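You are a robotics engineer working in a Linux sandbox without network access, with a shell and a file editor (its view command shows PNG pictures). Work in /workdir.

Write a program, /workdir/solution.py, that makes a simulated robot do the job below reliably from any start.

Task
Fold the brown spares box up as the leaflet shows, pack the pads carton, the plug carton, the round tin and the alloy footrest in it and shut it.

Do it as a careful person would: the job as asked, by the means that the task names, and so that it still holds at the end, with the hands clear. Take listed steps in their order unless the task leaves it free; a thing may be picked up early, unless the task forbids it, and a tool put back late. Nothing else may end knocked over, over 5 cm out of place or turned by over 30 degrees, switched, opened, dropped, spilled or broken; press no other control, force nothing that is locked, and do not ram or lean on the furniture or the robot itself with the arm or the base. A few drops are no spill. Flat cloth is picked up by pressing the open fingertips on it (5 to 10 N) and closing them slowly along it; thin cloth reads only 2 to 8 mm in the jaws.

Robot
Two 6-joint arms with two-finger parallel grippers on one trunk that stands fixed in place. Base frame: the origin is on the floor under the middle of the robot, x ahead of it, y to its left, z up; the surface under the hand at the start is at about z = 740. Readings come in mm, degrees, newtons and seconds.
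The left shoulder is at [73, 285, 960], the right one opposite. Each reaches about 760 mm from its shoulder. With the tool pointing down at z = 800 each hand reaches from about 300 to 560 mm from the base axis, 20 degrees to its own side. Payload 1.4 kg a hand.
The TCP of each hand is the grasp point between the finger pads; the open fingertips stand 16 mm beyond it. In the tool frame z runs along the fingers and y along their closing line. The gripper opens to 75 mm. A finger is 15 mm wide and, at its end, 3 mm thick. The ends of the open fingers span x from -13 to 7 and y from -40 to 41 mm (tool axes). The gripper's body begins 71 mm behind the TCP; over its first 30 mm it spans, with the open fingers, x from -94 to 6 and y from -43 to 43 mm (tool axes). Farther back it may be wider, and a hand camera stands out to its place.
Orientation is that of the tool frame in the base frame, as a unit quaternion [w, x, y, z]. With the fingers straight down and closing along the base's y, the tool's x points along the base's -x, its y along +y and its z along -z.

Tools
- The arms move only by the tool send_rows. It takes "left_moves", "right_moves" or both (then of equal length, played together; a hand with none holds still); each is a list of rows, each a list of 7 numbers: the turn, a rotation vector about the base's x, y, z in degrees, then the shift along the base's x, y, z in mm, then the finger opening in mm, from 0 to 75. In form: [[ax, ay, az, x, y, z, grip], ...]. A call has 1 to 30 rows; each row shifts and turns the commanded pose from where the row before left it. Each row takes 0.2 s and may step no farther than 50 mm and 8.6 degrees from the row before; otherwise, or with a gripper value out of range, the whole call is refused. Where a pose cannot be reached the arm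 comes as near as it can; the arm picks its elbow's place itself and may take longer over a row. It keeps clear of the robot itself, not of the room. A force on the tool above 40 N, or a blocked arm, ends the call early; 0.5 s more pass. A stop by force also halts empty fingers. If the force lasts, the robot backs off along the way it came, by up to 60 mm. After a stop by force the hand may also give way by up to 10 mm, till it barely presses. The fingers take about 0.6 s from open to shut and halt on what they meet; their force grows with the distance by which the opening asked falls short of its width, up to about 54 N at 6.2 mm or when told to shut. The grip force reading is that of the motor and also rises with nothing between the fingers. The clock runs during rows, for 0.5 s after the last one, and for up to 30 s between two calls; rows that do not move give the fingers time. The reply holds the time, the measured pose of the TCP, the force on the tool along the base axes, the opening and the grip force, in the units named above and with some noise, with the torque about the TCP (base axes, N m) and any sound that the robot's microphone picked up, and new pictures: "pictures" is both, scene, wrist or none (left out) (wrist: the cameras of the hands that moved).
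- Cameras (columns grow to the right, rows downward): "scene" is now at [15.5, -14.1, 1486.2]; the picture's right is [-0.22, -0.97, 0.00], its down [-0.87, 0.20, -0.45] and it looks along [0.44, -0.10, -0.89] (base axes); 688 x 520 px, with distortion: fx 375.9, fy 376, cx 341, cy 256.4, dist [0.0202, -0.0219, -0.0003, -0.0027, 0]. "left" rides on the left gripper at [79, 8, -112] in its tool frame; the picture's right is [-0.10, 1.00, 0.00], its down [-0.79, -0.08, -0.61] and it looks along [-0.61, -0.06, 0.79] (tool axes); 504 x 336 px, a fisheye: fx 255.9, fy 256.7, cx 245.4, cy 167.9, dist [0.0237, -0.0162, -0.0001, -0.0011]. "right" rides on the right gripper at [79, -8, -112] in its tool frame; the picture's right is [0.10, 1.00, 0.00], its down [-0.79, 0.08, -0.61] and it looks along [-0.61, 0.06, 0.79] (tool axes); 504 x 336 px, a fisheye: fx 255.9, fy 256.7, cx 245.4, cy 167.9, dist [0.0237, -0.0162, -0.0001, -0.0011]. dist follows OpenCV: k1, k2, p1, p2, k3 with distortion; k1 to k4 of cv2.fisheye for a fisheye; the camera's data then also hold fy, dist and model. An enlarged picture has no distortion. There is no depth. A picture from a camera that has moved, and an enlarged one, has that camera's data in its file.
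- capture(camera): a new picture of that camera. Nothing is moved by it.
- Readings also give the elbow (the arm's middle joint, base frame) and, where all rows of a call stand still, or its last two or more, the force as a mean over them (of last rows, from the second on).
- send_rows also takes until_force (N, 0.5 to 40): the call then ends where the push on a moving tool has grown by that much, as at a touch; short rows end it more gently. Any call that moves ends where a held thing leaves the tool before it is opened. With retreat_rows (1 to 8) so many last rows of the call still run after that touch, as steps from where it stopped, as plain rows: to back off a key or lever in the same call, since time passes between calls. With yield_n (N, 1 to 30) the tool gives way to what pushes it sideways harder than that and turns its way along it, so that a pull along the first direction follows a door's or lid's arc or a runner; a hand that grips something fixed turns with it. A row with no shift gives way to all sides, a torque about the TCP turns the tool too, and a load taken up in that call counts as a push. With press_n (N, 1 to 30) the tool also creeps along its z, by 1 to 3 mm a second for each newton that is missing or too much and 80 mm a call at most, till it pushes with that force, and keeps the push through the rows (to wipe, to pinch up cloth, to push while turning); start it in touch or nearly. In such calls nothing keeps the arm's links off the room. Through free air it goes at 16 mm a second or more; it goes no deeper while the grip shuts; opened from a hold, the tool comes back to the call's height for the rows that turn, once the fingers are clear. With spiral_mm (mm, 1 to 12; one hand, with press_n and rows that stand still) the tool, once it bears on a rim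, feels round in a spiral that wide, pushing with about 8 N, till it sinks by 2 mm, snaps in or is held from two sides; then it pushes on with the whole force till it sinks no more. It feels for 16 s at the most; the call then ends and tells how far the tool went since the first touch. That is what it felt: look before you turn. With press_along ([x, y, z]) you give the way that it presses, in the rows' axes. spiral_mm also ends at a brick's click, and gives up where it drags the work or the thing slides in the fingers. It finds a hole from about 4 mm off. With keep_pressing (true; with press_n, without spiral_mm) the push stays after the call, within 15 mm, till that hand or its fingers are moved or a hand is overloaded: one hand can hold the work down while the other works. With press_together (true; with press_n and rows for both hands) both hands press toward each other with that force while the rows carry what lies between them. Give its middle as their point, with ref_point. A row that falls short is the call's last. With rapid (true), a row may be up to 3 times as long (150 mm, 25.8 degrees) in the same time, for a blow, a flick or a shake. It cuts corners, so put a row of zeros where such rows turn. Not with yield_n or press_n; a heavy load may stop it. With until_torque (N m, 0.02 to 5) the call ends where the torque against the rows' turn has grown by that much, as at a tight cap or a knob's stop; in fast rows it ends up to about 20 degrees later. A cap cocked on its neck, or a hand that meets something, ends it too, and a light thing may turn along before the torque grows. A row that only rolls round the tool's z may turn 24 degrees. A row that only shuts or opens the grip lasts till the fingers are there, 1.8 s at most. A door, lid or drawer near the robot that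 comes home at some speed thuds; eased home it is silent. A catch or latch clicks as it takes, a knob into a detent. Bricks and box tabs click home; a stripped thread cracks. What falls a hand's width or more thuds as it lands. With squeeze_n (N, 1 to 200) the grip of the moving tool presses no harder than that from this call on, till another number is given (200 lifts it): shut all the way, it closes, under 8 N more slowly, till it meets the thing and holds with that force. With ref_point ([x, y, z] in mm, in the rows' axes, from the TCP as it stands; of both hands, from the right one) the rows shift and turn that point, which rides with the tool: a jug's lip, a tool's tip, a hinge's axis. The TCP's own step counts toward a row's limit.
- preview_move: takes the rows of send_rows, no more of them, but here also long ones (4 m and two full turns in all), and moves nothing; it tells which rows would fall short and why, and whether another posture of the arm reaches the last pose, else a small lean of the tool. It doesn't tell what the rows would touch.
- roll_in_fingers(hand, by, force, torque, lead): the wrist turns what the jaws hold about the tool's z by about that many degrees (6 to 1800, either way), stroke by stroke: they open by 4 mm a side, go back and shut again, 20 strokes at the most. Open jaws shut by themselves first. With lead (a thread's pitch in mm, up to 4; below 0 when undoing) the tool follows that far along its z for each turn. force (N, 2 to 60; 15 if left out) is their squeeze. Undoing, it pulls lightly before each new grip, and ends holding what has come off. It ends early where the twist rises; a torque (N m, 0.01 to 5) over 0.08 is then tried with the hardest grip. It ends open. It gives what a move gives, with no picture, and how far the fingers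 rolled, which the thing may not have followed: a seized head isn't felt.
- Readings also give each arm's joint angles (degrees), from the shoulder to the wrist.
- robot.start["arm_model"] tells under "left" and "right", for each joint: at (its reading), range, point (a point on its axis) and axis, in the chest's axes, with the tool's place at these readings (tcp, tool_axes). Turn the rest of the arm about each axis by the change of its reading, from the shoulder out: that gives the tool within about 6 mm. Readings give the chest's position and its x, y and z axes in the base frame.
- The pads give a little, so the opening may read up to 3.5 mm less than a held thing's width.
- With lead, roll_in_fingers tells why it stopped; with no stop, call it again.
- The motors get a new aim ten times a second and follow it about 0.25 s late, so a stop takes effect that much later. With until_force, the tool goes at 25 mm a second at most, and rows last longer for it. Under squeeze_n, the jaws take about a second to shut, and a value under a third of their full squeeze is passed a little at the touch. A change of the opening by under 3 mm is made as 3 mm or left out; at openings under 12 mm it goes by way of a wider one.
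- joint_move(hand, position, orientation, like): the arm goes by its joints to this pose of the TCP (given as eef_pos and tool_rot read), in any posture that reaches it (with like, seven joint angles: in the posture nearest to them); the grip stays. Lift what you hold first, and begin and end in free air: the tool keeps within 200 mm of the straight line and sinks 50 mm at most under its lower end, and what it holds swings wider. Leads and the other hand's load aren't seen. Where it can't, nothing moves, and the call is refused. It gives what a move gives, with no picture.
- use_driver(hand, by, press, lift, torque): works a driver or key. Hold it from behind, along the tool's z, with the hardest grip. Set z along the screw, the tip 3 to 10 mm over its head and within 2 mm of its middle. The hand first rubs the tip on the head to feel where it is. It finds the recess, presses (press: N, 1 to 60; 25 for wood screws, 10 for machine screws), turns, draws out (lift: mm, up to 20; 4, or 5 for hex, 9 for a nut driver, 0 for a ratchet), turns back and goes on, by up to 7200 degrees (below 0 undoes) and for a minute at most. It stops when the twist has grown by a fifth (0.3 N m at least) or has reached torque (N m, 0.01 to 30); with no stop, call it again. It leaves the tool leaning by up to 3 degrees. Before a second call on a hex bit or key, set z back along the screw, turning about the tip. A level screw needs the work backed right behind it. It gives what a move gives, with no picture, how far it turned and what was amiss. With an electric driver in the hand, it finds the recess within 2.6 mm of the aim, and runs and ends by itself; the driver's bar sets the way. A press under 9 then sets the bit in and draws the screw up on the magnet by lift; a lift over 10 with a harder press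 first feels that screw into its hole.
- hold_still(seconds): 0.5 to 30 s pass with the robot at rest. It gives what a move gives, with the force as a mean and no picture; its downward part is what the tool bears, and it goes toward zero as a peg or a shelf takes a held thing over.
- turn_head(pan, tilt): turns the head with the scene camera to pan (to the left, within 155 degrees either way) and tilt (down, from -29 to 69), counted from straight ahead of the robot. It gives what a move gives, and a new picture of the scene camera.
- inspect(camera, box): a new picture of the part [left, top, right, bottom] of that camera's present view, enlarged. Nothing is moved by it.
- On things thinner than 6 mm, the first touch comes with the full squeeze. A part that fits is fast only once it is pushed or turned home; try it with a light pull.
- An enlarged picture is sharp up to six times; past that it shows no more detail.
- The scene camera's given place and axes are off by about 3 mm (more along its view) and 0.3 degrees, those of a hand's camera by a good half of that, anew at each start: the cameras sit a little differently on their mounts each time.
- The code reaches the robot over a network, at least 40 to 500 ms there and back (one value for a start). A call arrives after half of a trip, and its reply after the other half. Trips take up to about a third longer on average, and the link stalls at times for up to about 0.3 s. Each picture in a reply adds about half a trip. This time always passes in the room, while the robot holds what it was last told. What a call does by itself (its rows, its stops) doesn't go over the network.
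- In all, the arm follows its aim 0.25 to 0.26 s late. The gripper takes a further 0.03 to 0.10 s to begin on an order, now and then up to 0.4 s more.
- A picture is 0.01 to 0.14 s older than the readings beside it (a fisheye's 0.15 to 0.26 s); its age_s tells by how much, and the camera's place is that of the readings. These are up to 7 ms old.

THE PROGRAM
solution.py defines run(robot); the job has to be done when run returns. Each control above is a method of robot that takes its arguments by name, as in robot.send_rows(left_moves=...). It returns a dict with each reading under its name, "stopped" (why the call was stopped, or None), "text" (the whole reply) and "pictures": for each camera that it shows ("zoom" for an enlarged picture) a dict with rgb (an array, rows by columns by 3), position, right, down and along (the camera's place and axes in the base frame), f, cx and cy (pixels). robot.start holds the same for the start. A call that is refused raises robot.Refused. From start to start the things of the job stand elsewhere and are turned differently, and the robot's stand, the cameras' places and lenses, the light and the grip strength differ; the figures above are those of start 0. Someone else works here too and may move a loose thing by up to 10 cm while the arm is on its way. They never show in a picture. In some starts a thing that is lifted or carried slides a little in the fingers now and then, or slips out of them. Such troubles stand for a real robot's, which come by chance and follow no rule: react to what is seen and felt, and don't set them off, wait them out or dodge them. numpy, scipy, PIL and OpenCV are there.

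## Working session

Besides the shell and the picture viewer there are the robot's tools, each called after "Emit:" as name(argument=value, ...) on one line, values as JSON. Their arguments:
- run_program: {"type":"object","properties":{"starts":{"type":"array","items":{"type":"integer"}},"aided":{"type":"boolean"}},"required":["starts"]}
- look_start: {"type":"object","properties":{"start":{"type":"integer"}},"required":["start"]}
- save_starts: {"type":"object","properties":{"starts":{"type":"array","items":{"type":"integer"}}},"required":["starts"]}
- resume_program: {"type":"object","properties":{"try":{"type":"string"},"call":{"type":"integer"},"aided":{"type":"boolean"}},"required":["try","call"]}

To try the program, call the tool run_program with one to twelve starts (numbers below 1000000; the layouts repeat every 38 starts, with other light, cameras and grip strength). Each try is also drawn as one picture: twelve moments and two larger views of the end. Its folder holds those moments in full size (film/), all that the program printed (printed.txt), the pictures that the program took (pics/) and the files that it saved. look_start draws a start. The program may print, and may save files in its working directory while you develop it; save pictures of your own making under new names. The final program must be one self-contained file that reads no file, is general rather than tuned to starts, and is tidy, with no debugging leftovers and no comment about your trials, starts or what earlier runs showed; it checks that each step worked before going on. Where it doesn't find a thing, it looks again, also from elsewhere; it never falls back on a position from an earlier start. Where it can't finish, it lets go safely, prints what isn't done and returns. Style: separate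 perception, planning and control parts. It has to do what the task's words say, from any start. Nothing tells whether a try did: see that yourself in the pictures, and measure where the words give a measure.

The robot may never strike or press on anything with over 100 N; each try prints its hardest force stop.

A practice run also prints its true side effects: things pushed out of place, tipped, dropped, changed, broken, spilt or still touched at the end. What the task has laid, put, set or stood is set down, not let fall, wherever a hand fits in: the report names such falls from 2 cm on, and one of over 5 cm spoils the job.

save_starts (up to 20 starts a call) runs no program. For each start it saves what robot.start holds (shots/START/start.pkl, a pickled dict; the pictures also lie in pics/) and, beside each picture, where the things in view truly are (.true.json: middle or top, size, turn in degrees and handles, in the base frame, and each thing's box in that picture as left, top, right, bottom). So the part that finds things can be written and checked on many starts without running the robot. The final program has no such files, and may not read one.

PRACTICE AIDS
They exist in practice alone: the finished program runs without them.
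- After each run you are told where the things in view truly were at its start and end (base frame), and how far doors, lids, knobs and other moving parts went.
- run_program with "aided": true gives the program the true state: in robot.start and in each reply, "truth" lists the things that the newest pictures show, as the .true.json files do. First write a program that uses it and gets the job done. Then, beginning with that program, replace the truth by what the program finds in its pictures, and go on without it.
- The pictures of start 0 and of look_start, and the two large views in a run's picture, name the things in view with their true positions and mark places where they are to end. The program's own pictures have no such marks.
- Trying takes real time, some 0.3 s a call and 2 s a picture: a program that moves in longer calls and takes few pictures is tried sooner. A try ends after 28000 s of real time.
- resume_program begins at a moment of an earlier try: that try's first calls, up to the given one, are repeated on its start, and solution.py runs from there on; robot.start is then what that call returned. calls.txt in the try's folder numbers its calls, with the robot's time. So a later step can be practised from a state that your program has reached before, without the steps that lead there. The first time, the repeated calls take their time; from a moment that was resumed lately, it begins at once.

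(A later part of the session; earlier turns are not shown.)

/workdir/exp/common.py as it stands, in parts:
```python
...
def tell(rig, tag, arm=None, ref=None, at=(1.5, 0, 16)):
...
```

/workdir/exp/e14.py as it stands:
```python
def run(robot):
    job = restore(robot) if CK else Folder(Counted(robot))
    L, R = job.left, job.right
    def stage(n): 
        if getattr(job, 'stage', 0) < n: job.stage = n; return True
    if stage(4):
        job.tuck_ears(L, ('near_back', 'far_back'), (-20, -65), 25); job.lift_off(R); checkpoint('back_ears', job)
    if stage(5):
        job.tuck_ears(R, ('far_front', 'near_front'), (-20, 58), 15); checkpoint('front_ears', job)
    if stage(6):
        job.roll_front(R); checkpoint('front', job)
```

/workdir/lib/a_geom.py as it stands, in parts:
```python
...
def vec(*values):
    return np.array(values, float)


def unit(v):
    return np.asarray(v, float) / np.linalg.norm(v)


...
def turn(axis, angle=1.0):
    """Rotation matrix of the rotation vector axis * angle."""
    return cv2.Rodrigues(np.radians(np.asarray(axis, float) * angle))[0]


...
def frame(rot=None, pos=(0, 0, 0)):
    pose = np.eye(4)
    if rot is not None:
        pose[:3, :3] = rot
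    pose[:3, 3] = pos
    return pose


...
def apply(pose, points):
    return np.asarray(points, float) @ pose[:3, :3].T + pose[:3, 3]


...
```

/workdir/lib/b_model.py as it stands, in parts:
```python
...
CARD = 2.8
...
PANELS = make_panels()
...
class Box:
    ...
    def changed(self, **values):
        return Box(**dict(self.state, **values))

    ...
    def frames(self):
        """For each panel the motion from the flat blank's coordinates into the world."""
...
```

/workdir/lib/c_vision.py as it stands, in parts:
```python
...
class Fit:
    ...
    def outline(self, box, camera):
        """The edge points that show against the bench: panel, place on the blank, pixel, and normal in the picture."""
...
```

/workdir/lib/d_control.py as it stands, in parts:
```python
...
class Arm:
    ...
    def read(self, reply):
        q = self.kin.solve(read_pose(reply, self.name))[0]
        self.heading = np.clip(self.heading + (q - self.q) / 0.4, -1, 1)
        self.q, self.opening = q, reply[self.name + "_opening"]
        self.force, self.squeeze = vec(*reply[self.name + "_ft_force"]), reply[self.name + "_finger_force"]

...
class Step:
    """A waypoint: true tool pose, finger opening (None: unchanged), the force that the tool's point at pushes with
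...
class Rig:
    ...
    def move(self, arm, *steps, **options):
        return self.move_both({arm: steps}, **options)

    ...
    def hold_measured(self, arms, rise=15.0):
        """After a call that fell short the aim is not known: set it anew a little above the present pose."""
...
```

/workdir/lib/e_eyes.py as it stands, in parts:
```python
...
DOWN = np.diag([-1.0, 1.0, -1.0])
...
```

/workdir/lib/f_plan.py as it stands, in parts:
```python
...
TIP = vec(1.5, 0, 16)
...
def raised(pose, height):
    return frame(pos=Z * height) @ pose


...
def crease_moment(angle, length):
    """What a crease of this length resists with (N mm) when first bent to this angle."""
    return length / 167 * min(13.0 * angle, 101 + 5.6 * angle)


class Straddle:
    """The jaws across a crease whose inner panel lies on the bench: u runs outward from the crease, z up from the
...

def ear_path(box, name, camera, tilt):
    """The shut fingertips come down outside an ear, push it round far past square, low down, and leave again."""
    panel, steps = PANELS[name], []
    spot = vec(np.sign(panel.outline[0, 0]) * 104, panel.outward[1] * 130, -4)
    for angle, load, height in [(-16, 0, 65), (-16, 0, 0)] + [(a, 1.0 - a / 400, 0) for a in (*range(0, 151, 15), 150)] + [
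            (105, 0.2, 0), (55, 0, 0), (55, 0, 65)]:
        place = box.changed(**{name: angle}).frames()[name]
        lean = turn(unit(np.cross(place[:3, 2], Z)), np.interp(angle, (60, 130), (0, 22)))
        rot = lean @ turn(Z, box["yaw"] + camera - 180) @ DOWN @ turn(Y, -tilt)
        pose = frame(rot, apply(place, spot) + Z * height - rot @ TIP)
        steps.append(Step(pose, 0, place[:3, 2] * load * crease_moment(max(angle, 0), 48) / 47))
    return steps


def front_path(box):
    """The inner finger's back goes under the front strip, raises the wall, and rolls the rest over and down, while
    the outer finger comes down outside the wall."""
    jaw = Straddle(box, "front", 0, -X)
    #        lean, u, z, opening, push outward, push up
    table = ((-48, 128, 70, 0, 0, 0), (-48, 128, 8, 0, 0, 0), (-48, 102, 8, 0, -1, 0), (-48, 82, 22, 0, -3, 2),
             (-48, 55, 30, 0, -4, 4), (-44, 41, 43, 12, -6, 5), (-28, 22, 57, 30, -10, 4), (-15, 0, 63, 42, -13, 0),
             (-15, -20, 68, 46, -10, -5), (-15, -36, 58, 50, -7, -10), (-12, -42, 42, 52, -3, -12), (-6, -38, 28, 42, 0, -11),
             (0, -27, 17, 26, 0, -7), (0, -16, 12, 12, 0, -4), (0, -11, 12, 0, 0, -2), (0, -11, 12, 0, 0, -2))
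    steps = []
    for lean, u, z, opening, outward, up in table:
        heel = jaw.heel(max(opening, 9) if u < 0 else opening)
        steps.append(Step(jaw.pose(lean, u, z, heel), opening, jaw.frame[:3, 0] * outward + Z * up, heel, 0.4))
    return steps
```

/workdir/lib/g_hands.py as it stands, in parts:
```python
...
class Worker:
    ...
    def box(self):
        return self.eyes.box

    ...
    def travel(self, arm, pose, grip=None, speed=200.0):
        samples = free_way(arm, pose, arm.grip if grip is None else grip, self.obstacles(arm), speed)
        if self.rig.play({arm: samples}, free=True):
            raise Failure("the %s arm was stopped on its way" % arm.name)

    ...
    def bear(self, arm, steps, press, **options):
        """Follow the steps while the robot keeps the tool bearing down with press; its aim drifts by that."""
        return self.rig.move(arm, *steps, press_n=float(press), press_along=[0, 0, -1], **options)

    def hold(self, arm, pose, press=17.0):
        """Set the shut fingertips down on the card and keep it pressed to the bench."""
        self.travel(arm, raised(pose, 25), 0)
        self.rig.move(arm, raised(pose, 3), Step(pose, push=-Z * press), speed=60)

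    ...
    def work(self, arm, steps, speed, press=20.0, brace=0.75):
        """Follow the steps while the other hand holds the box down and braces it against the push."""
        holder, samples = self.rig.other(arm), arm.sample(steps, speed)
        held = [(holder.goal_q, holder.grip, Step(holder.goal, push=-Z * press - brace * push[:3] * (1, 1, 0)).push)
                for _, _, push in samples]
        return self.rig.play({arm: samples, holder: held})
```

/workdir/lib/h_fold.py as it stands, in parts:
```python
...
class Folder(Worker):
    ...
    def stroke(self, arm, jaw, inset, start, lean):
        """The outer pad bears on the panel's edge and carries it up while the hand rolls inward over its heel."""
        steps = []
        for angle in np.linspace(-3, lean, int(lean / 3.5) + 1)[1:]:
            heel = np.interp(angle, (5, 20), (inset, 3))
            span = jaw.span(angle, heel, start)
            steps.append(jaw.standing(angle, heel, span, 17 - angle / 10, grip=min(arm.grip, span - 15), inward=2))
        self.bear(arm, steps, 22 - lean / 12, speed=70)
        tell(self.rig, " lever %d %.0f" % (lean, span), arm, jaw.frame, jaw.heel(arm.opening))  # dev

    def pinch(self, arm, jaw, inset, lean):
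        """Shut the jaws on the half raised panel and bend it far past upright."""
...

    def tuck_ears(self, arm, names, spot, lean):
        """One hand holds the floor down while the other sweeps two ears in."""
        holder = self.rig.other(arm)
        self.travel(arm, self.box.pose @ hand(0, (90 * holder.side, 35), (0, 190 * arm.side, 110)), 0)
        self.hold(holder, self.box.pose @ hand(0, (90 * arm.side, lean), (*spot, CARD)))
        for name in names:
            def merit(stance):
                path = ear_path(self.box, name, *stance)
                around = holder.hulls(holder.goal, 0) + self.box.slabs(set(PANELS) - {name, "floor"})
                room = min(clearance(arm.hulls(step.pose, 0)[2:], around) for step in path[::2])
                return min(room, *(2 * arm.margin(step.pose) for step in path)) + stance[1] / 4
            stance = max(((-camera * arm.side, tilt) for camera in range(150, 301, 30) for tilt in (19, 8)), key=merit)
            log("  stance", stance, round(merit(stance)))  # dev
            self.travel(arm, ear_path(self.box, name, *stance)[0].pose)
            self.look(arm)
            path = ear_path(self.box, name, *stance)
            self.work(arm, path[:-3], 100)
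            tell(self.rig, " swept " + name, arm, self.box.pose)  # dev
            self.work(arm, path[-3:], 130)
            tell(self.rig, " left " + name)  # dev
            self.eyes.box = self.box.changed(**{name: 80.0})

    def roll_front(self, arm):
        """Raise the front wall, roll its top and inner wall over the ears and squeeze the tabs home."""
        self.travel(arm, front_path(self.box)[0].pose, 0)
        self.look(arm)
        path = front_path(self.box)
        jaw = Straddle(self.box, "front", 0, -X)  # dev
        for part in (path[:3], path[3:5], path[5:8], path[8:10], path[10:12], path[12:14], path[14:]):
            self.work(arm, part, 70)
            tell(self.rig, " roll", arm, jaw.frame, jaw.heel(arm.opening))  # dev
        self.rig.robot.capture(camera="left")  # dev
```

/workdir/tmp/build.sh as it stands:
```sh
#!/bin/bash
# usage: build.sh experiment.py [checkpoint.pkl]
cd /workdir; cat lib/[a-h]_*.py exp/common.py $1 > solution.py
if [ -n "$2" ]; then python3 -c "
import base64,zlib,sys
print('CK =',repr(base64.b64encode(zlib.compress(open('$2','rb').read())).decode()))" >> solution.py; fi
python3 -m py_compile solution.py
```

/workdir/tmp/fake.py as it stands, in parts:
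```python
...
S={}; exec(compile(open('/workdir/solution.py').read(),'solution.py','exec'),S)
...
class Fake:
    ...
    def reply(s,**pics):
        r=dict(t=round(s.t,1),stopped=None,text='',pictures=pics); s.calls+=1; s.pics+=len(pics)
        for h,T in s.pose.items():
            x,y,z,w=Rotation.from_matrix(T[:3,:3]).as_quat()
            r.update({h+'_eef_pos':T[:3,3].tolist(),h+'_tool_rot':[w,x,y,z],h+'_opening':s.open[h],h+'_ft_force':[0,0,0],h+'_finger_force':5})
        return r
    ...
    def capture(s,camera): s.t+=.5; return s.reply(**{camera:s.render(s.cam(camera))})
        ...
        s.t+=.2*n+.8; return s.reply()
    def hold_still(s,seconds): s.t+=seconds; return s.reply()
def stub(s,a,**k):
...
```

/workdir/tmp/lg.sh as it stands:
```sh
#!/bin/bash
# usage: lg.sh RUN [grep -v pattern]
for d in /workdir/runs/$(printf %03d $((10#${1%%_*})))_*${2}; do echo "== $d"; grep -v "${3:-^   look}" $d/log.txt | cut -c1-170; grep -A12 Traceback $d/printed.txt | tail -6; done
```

Emit:
resume_program(try="039_start29", call=161, aided=true)

```text
start 29: the program ran to its end; ended at 394 s after 34 calls; force stops 5, the hardest at 40 N; side effects: spares box is still touched; spares box roll is still touched; spares box inner is still touched; picture: runs/040_start29/film.png
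truly, at the start (base frame, mm): brown spares box middle [438.0, 161.0, 741.0], turned -4.0 degrees; pads carton middle [418.0, -280.0, 750.0], turned -76.0 degrees; brown spares box inside top [438.0, 162.0, 743.0], turned -4.0 degrees; plug carton middle [616.0, -212.0, 750.0], turned -139.0 degrees; round tin middle [504.0, -158.0, 750.0], turned 74.0 degrees; alloy footrest middle [291.0, -259.0, 750.0], turned 166.0 degrees; brown spares box left front ear middle [313.0, 57.0, 741.0], turned to -0.0 degrees (shut 90.0, open 0.0); brown spares box left side middle [320.0, 169.0, 741.0], turned to 0.0 degrees (shut 90.0, open 0.0); brown spares box front wall middle [430.0, 48.0, 741.0], turned to -0.0 degrees (shut 90.0, open 0.0); brown spares box wall top middle [428.0, 18.0, 741.0], turned to -0.0 degrees (shut 90.0, open 0.0); brown spares box inner wall middle [426.0, -12.0, 741.0], turned to -0.0 degrees (shut 90.0, open 0.0); brown spares box left back ear middle [328.0, 281.0, 741.0], turned to 0.0 degrees (shut 90.0, open 0.0); brown spares box back wall middle [446.0, 274.0, 741.0], turned to -0.0 degrees (shut 90.0, open 0.0); brown spares box right front ear middle [548.0, 40.0, 741.0], turned to -0.0 degrees (shut 90.0, open 0.0); brown spares box right side middle [556.0, 152.0, 741.0], turned to 0.0 degrees (shut 90.0, open 0.0); brown spares box right back ear middle [564.0, 265.0, 741.0], turned to 0.0 degrees (shut 90.0, open 0.0)
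truly, at the end (base frame, mm): brown spares box middle [394.0, 93.0, 741.0], turned -10.0 degrees; pads carton middle [418.0, -280.0, 750.0], turned -76.0 degrees; brown spares box inside top [395.0, 95.0, 743.0], turned -10.0 degrees; plug carton middle [616.0, -212.0, 750.0], turned -139.0 degrees; round tin middle [504.0, -158.0, 750.0], turned 74.0 degrees; alloy footrest middle [291.0, -259.0, 750.0], turned 166.0 degrees; brown spares box inner wall middle [370.0, -41.0, 774.0], turned to 28.6 degrees (shut 90.0, open 0.0); brown spares box wall top middle [370.0, -45.0, 745.0], turned to 71.8 degrees (shut 90.0, open 0.0); brown spares box front wall middle [375.0, -18.0, 741.0], turned to -0.0 degrees (shut 90.0, open 0.0); brown spares box back wall middle [414.0, 205.0, 741.0], turned to 0.1 degrees (shut 90.0, open 0.0); brown spares box left side middle [289.0, 112.0, 763.0], turned to 53.7 degrees (shut 90.0, open 0.0); brown spares box right front ear middle [448.0, -5.0, 775.0], turned to 81.2 degrees (shut 90.0, open 0.0); brown spares box left front ear middle [269.0, 2.0, 763.0], turned to -1.1 degrees (shut 90.0, open 0.0); brown spares box left back ear middle [308.0, 223.0, 762.0], turned to -1.2 degrees (shut 90.0, open 0.0); brown spares box right back ear middle [479.0, 169.0, 775.0], turned to 79.1 degrees (shut 90.0, open 0.0); brown spares box right side middle [491.0, 76.0, 767.0], turned to 74.9 degrees (shut 90.0, open 0.0)
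truly, parts that move: brown spares box left front ear turns from 90 (shut) to 0 (open) degrees: -0 at the start, -1.4 to 0.4 on the way, -1.1 at the end; brown spares box left side turns from 90 (shut) to 0 (open) degrees: 0 at the start, 0 to 130.5 on the way, 53.7 at the end; brown spares box front wall turns from 90 (shut) to 0 (open) degrees: -0 at the start, -0.3 to 5.3 on the way, -0 at the end; brown spares box wall top turns from 90 (shut) to 0 (open) degrees: -0 at the start, -0.8 to 71.8 on the way, 71.8 at the end; brown spares box inner wall turns from 90 (shut) to 0 (open) degrees: -0 at the start, -0.1 to 56.6 on the way, 28.6 at the end; brown spares box left back ear turns from 90 (shut) to 0 (open) degrees: 0 at the start, -1.3 to 0.4 on the way, -1.2 at the end; brown spares box back wall turns from 90 (shut) to 0 (open) degrees: -0 at the start, -0.1 to 0.8 on the way, 0.1 at the end; brown spares box right front ear turns from 90 (shut) to 0 (open) degrees: -0 at the start, -11.6 to 159.5 on the way, 81.2 at the end
```

```bash
cd /workdir; tmp/lg.sh 40 "" "drag"
```

```text
== /workdir/runs/040_start29
  stance (-270, 19) 61
   look l True n 148 sup 0.92 miss [-4.  1.  2.  0.  1.  0.] box 388 73 -8.6 
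[330.4] swept near_back l g 0.0 gF 41 tip [-87 40 23] off [-17 -6 -1] rot [ 0 4 -0] F [-3 1 2] lag 4/1 | (386 72 741 -9 0) near=54 inner=21 far=73  
[333.0] left near_back |   
  stance (-240, 19) 49
   look l True n 141 sup 0.81 miss [-1.  1.  0.  0. -0.  0.] box 389 73 -8.7 
[341.2] swept far_back l g 0.0 gF 42 tip [79 39 27] off [10 -7 5] rot [-1 -2 -1] F [ 1 -1 2] lag 4/0 | far_back=155 far=65  
[343.9] left far_back | far_back=80  
CHECKPOINT back_ears 174
  stance (270, 19) 42
   look r True n 161 sup 0.87 miss [ 0.  3. -2. -0.  0.  1.] box 389 73 -8.8 
[363.4] swept far_front r g 0.0 gF 32 tip [ 81 -41 33] off [11 5 9] rot [ 1 -2 -0] F [-7 -6 2] lag 6/1 | (389 71 741 -9 0) far_front=160 far=72 far_back=78  
[366.0] left far_front | far_front=82  
  stance (270, 19) 32
   look r True n 116 sup 0.87 miss [-1. -0. -2. -0. -1. -0.] box 389 73 -8.7 
[373.6] swept near_front r g 0.0 gF 32 tip [-86 -42 24] off [-15  3  0] rot [0 2 1] F [-4 -4 2] lag 6/1 |   
[376.3] left near_front |   
CHECKPOINT front_ears 185
   look r True n 116 sup 0.87 miss [-1. -1. -0.  0.  0.  1.] box 389 73 -8.8 
[382.9] roll r g 0.0 gF 32 tip [99 4 11] off [-3 4 3] rot [ 1 -1 0] F [-3 -2 4] lag 5/1 |   
[384.8] roll r g 0.0 gF 32 tip [61 2 30] off [6 2 0] rot [-0 0 -0] F [ -2 -10 -5] lag 43/7 | inner=51 top=20 front=5  
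[385.9] roll r g 16.3 gF 0 tip [50 4 44] off [0 0 0] rot [0 0 0] F [-0 -1 2] lag 0/0 | (394 93 741 -10 0) inner=24 top=24 far=73 front=0 STOP row 3 (left hand): F 40 N 
[388.8] roll r g 48.8 gF 1 tip [-32 -9 40] off [ 3 -8 -18] rot [-1 1 1] F [-5 -7 7] lag 16/1 | inner=57 top=68  
[390.2] roll r g 46.4 gF 0 tip [ -8 -15  5] off [0 0 0] rot [0 0 0] F [4 2 0] lag 0/0 | top=43 inner=34 far=75 STOP row 4 (right hand): F 40 N 
[392.0] roll r g 12.0 gF 2 tip [ 17 -15  3] off [ 33 -15 -9] rot [-6 4 -0] F [-1 -2 3] lag 26/5 | inner=36 top=58 far_front=81  
[393.7] roll r g 3.0 gF 54 tip [ 23 -15  5] off [ 31 -15 -7] rot [-6 4 -0] F [6 4 0] lag 33/8 | inner=29 top=72  
CHECKPOINT front 195
```

```bash
cd /workdir && python3 - <<'EOF'
p='lib/f_plan.py'; s=open(p).read()
a=s.index("def ear_path(")
s=s[:a]+'''def ear_path(box, name, camera, tilt):
    """The shut fingertips come down outside an ear, push it round far past square, low down, and leave again."""
    panel, steps = PANELS[name], []
    side = np.sign(panel.outline[0, 0])
    spot = vec(side * 105, panel.outward[1] * 128, -4)
    sweep = [(angle, 1.0 - angle / 400, 0, 0) for angle in (*range(0, 151, 15), 150)]
    for angle, load, out, height in [(0, 0, 40, 65), (0, 0, 36, 4), (0, 0, 14, 2), *sweep, (105, 0.2, 0, 0), (50, 0, 0, 0), (50, 0, 0, 65)]:
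        place = box.changed(**{name: angle}).frames()[name]
        lean = turn(unit(np.cross(place[:3, 2], Z)), np.interp(angle, (60, 130), (0, 22)))
        rot = lean @ turn(Z, box["yaw"] + camera - 180) @ DOWN @ turn(Y, -tilt)
        pose = frame(rot, apply(place, spot) + Z * height + box.pose[:3, 0] * side * out - rot @ TIP)
        steps.append(Step(pose, 0, place[:3, 2] * load * crease_moment(angle, 48) / 45))
    return steps


def front_path(box):
    """The inner finger's back goes under the front strip and raises the wall; then the outer finger holds the wall
    upright while the inner one rolls the rest over and down."""
    jaw = Straddle(box, "front", 0, -X)
    #        lean, u, z, opening, push outward, push up
    table = ((-50, 130, 70, 0, 0, 0), (-50, 130, 7, 0, 0, 0), (-50, 100, 6, 0, -1, 0), (-50, 73, 7, 0, -4, 0),
             (-50, 70, 25, 0, -3, 3), (-50, 63, 41, 0, -3, 4), (-50, 49, 55, 0, -4, 4), (-50, 30, 66, 0, -6, 4),
             (-50, 8, 71, 12, -8, 2), (-50, -14, 73, 36, -10, 0), (-46, -38, 84, 52, -12, -3),
             (-31, -46, 71, 51, -9, -7), (-18, -48, 56, 48, -5, -10), (-8, -46, 41, 44, -3, -12),
             (0, -40, 28, 37, -3, -12), (0, -30, 20, 26, -4, -9), (0, -16, 16, 10, -7, -5), (0, -14, 16, 0, -9, -3),
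             (0, -14, 16, 0, -9, -3))
    steps = []
    for lean, u, z, opening, outward, up in table:
        heel = jaw.heel(max(opening, 9) if u < 0 else opening)
        steps.append(Step(jaw.pose(lean, u, z, heel), opening, jaw.frame[:3, 0] * outward + Z * up, heel, 0.4))
    return steps
'''
open(p,'w').write(s)
p='lib/g_hands.py'; s=open(p).read()
a=s.index("    def hold(self")
s=s[:a]+'''    def hold(self, arm, pose, press):
        """Set the shut fingertips down on the card and keep it pressed to the bench."""
        self.travel(arm, raised(pose, 25), 0)
        self.rig.move(arm, raised(pose, 8), speed=80)
        self.bear(arm, [Step(pose, push=-Z * force, wait=0.6) for force in (3, press - 8, press - 8)], press,
                  speed=40, keep_pressing=True)
        tell(self.rig, "hold", arm, self.box.pose)  # dev

    def lift_off(self, arm, height=70.0):
        self.rig.hold_measured([arm], 10)
        self.rig.move(arm, raised(arm.pose, height))
'''
open(p,'w').write(s)
p='lib/h_fold.py'; s=open(p).read()
s=s.replace("def tuck_ears(self, arm, names, spot, lean):","def tuck_ears(self, arm, names, spot, lean, press):").replace("(*spot, CARD)))","(*spot, CARD)), press)")
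s=s.replace("self.work(arm, path[:-3], 100)","self.rig.move(arm, *path[:-3], speed=100)").replace("self.work(arm, path[-3:], 130)","self.rig.move(arm, *path[-3:], speed=130)")
s=s.replace("(path[:3], path[3:5], path[5:8], path[8:10], path[10:12], path[12:14], path[14:])","(path[:4], path[4:7], path[7:10], path[10:11], path[11:13], path[13:15], path[15:17], path[17:])")
s=s.replace("""            self.work(arm, part, 70)
""","""            stop = self.rig.move(arm, *part, speed=70)
""").replace("""jaw.heel(arm.opening))  # dev
        self.rig.robot.capture(camera="left")  # dev""","""jaw.heel(arm.opening))  # dev
            if stop: break  # dev
        self.rig.robot.capture(camera="left")  # dev""")
open(p,'w').write(s)
s=open('tmp/fake.py').read()
s=s.replace("    def hold_still","    def joint_move(s,hand,position,orientation,like=None):\n        w,x,y,z=orientation; s.pose[hand]=S['frame'](Rotation.from_quat([x,y,z,w]).as_matrix(),position); s.t+=1.5; return s.reply()\n    def hold_still")
open('tmp/fake.py','w').write(s)
s=open('exp/e14.py').read().replace("(-20, -65), 25)","(-20, -65), 25, 18)").replace("(-20, 58), 15)","(-20, 58), 15, 26)")
open('exp/e14.py','w').write(s)
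EOF
tmp/build.sh exp/e14.py runs/039_start29/ck_inner_161.pkl; python3 tmp/fake.py 29 2>&1 | tail -3
```

```text
    like=list(self.reply[arm.name + "_joint angles"])))
              ~~~~~~~~~~^^^^^^^^^^^^^^^^^^^^^^^^^^^^
KeyError: 'right_joint angles'
```

Emit:
resume_program(try="039_start29", call=161, aided=true)

```text
start 29: the program ran to its end; ended at 402 s after 38 calls; force stops 0; side effects: spares box is still touched; spares box front is still touched; spares box roll is still touched; spares box inner is still touched; picture: runs/041_start29/film.png
truly, at the start (base frame, mm): brown spares box middle [438.0, 161.0, 741.0], turned -4.0 degrees; pads carton middle [418.0, -280.0, 750.0], turned -76.0 degrees; brown spares box inside top [438.0, 162.0, 743.0], turned -4.0 degrees; plug carton middle [616.0, -212.0, 750.0], turned -139.0 degrees; round tin middle [504.0, -158.0, 750.0], turned 74.0 degrees; alloy footrest middle [291.0, -259.0, 750.0], turned 166.0 degrees; brown spares box left front ear middle [313.0, 57.0, 741.0], turned to -0.0 degrees (shut 90.0, open 0.0); brown spares box left side middle [320.0, 169.0, 741.0], turned to 0.0 degrees (shut 90.0, open 0.0); brown spares box front wall middle [430.0, 48.0, 741.0], turned to -0.0 degrees (shut 90.0, open 0.0); brown spares box wall top middle [428.0, 18.0, 741.0], turned to -0.0 degrees (shut 90.0, open 0.0); brown spares box inner wall middle [426.0, -12.0, 741.0], turned to -0.0 degrees (shut 90.0, open 0.0); brown spares box left back ear middle [328.0, 281.0, 741.0], turned to 0.0 degrees (shut 90.0, open 0.0); brown spares box back wall middle [446.0, 274.0, 741.0], turned to -0.0 degrees (shut 90.0, open 0.0); brown spares box right front ear middle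 [548.0, 40.0, 741.0], turned to -0.0 degrees (shut 90.0, open 0.0); brown spares box right side middle [556.0, 152.0, 741.0], turned to 0.0 degrees (shut 90.0, open 0.0); brown spares box right back ear middle [564.0, 265.0, 741.0], turned to 0.0 degrees (shut 90.0, open 0.0)
truly, at the end (base frame, mm): brown spares box middle [392.0, 78.0, 741.0], turned -12.0 degrees; pads carton middle [418.0, -280.0, 750.0], turned -76.0 degrees; brown spares box inside top [393.0, 80.0, 743.0], turned -12.0 degrees; plug carton middle [616.0, -212.0, 750.0], turned -139.0 degrees; round tin middle [504.0, -158.0, 750.0], turned 74.0 degrees; alloy footrest middle [291.0, -259.0, 750.0], turned 166.0 degrees; brown spares box wall top middle [375.0, -6.0, 798.0], turned to -7.1 degrees (shut 90.0, open 0.0); brown spares box front wall middle [375.0, -6.0, 768.0], turned to 91.5 degrees (shut 90.0, open 0.0); brown spares box inner wall middle [376.0, -3.0, 827.0], turned to 11.8 degrees (shut 90.0, open 0.0); brown spares box back wall middle [415.0, 189.0, 742.0], turned to 0.3 degrees (shut 90.0, open 0.0); brown spares box left front ear middle [297.0, 14.0, 779.0], turned to 92.1 degrees (shut 90.0, open 0.0); brown spares box right front ear middle [453.0, -18.0, 779.0], turned to 92.3 degrees (shut 90.0, open 0.0); brown spares box left back ear middle [312.0, 210.0, 764.0], turned to 0.8 degrees (shut 90.0, open 0.0); brown spares box left side middle [289.0, 99.0, 764.0], turned to 58.7 degrees (shut 90.0, open 0.0); brown spares box right back ear middle [490.0, 154.0, 778.0], turned to 69.1 degrees (shut 90.0, open 0.0); brown spares box right side middle [494.0, 57.0, 765.0], turned to 61.1 degrees (shut 90.0, open 0.0)
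truly, parts that move: brown spares box left front ear turns from 90 (shut) to 0 (open) degrees: -0 at the start, -0.3 to 159.4 on the way, 92.1 at the end; brown spares box left side turns from 90 (shut) to 0 (open) degrees: 0 at the start, 0 to 111.8 on the way, 58.7 at the end; brown spares box front wall turns from 90 (shut) to 0 (open) degrees: -0 at the start, -0.1 to 102.9 on the way, 91.5 at the end; brown spares box wall top turns from 90 (shut) to 0 (open) degrees: -0 at the start, -7.1 to 12.6 on the way, -7.1 at the end; brown spares box inner wall turns from 90 (shut) to 0 (open) degrees: -0 at the start, -0 to 50.8 on the way, 11.8 at the end; brown spares box left back ear turns from 90 (shut) to 0 (open) degrees: 0 at the start, 0 to 1.3 on the way, 0.8 at the end; brown spares box back wall turns from 90 (shut) to 0 (open) degrees: -0 at the start, -0 to 0.3 on the way, 0.3 at the end; brown spares box right front ear turns from 90 (shut) to 0 (open) degrees: -0 at the start, -0.9 to 151.6 on the way, 92.3 at the end
```

```bash
cd /workdir; tmp/lg.sh 41 "" "drag"
```

```text
== /workdir/runs/041_start29
[322.3] hold r g 0.0 gF 33 tip [-21 -63  1] off [-1 2 -2] rot [2 1 0] F [-1 -7 22] lag 52/9 | (387 74 741 -9 0) inner=21 near=68 far=73  
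  stance (-240, 8) 40
   look l True n 79 sup 0.92 miss [-5. -1.  0. -0.  0.  0.] box 388 74 -8.6 
[331.2] swept near_back l g 0.0 gF 41 tip [-95 47 31] off [-23 -0  7] rot [1 5 1] F [-6 5 6] lag 14/1 | near=112  
[333.9] left near_back | (393 78 741 -12 0) near=69  
  stance (-150, 19) 43
   look l True n 102 sup 0.85 miss [-12.   5.  -1.  -0.   0.   3.] box 390 72 -9.7 
[343.8] swept far_back l g 0.0 gF 42 tip [81 38 32] off [12 -9 10] rot [-2 -2 -0] F [-1 0 3] lag 9/1 | far_back=154 far=64  
[346.4] left far_back | far_back=80  
CHECKPOINT back_ears 176
[357.3] hold l g 0.0 gF 41 tip [-23 58 -2] off [-3 0 -5] rot [-1 2 1] F [ 1 3 31] lag 52/7 | far_back=71  
  stance (270, 19) 43
   look r True n 160 sup 0.87 miss [ 2. -4. -2.  0. -0.  2.] box 389 73 -10.0 
[367.3] swept far_front r g 0.0 gF 32 tip [ 82 -40 33] off [12 7 11] rot [ 1 -3 -1] F [-5 -4 2] lag 7/1 | far_front=152 far=66 far_back=69  
[369.9] left far_front | far_front=74 far=64  
  stance (270, 19) 3
   look r True n 144 sup 0.92 miss [-1. -7. -4. -1. -1.  0.] box 389 74 -10.1 
[378.3] swept near_front r g 0.0 gF 33 tip [-88 -47 24] off [-15 -0 -1] rot [-0 2 1] F [-2 -5 3] lag 7/1 | near_front=159 near=61  
[381.0] left near_front | near_front=83  
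CHECKPOINT front_ears 188
   look r True n 102 sup 0.80 miss [ 1.  0. -4. -1. -1.  0.] box 389 74 -10.1 
[388.2] roll r g 0.0 gF 33 tip [82 3 11] off [9 3 4] rot [ 0 0 -1] F [ -7 -15  8] lag 21/2 | inner=27 top=3  
[390.3] roll r g 0.0 gF 32 tip [41 1 68] off [-8 1 13] rot [ 2 -1 1] F [-1 -3 -5] lag 23/3 | inner=32 top=7 front=42  
[392.3] roll r g 35.9 gF 0 tip [-36  0 103] off [-22  1 30] rot [ 5 -3 2] F [-6 -5 6] lag 11/1 | inner=26 top=5 front=94 far_front=100 near_front=101  
[393.5] roll r g 51.9 gF 0 tip [-57  1 108] off [-19  1 24] rot [ 4 -3 2] F [ 1 -5 1] lag 8/1 | inner=23 front=103 far_front=127 near_front=123  
[396.0] roll r g 48.3 gF 1 tip [-42 -6 40] off [ 6 -6 -16] rot [-3 1 0] F [-7 -6 6] lag 16/2 | front=67 inner=31 near_front=83 far_front=78 near=59 far=61  
[398.1] roll r g 37.0 gF 3 tip [-14 -7 17] off [ 26 -7 -11] rot [-7 2 0] F [ -8 -10 11] lag 34/3 | front=58 top=13 inner=51  
[399.7] roll r g 10.7 gF 7 tip [-21 -4 33] off [-5 -4 17] rot [-0 -0 0] F [5 3 9] lag 27/6 | top=-4 front=90 inner=18 near_front=91 far_front=91  
[401.3] roll r g 3.0 gF 10 tip [-15 -5 34] off [-5 -5 18] rot [-0 -0 -0] F [ 6 -0 7] lag 37/9 | top=-7 inner=12 far_front=92  
CHECKPOINT front 199
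```

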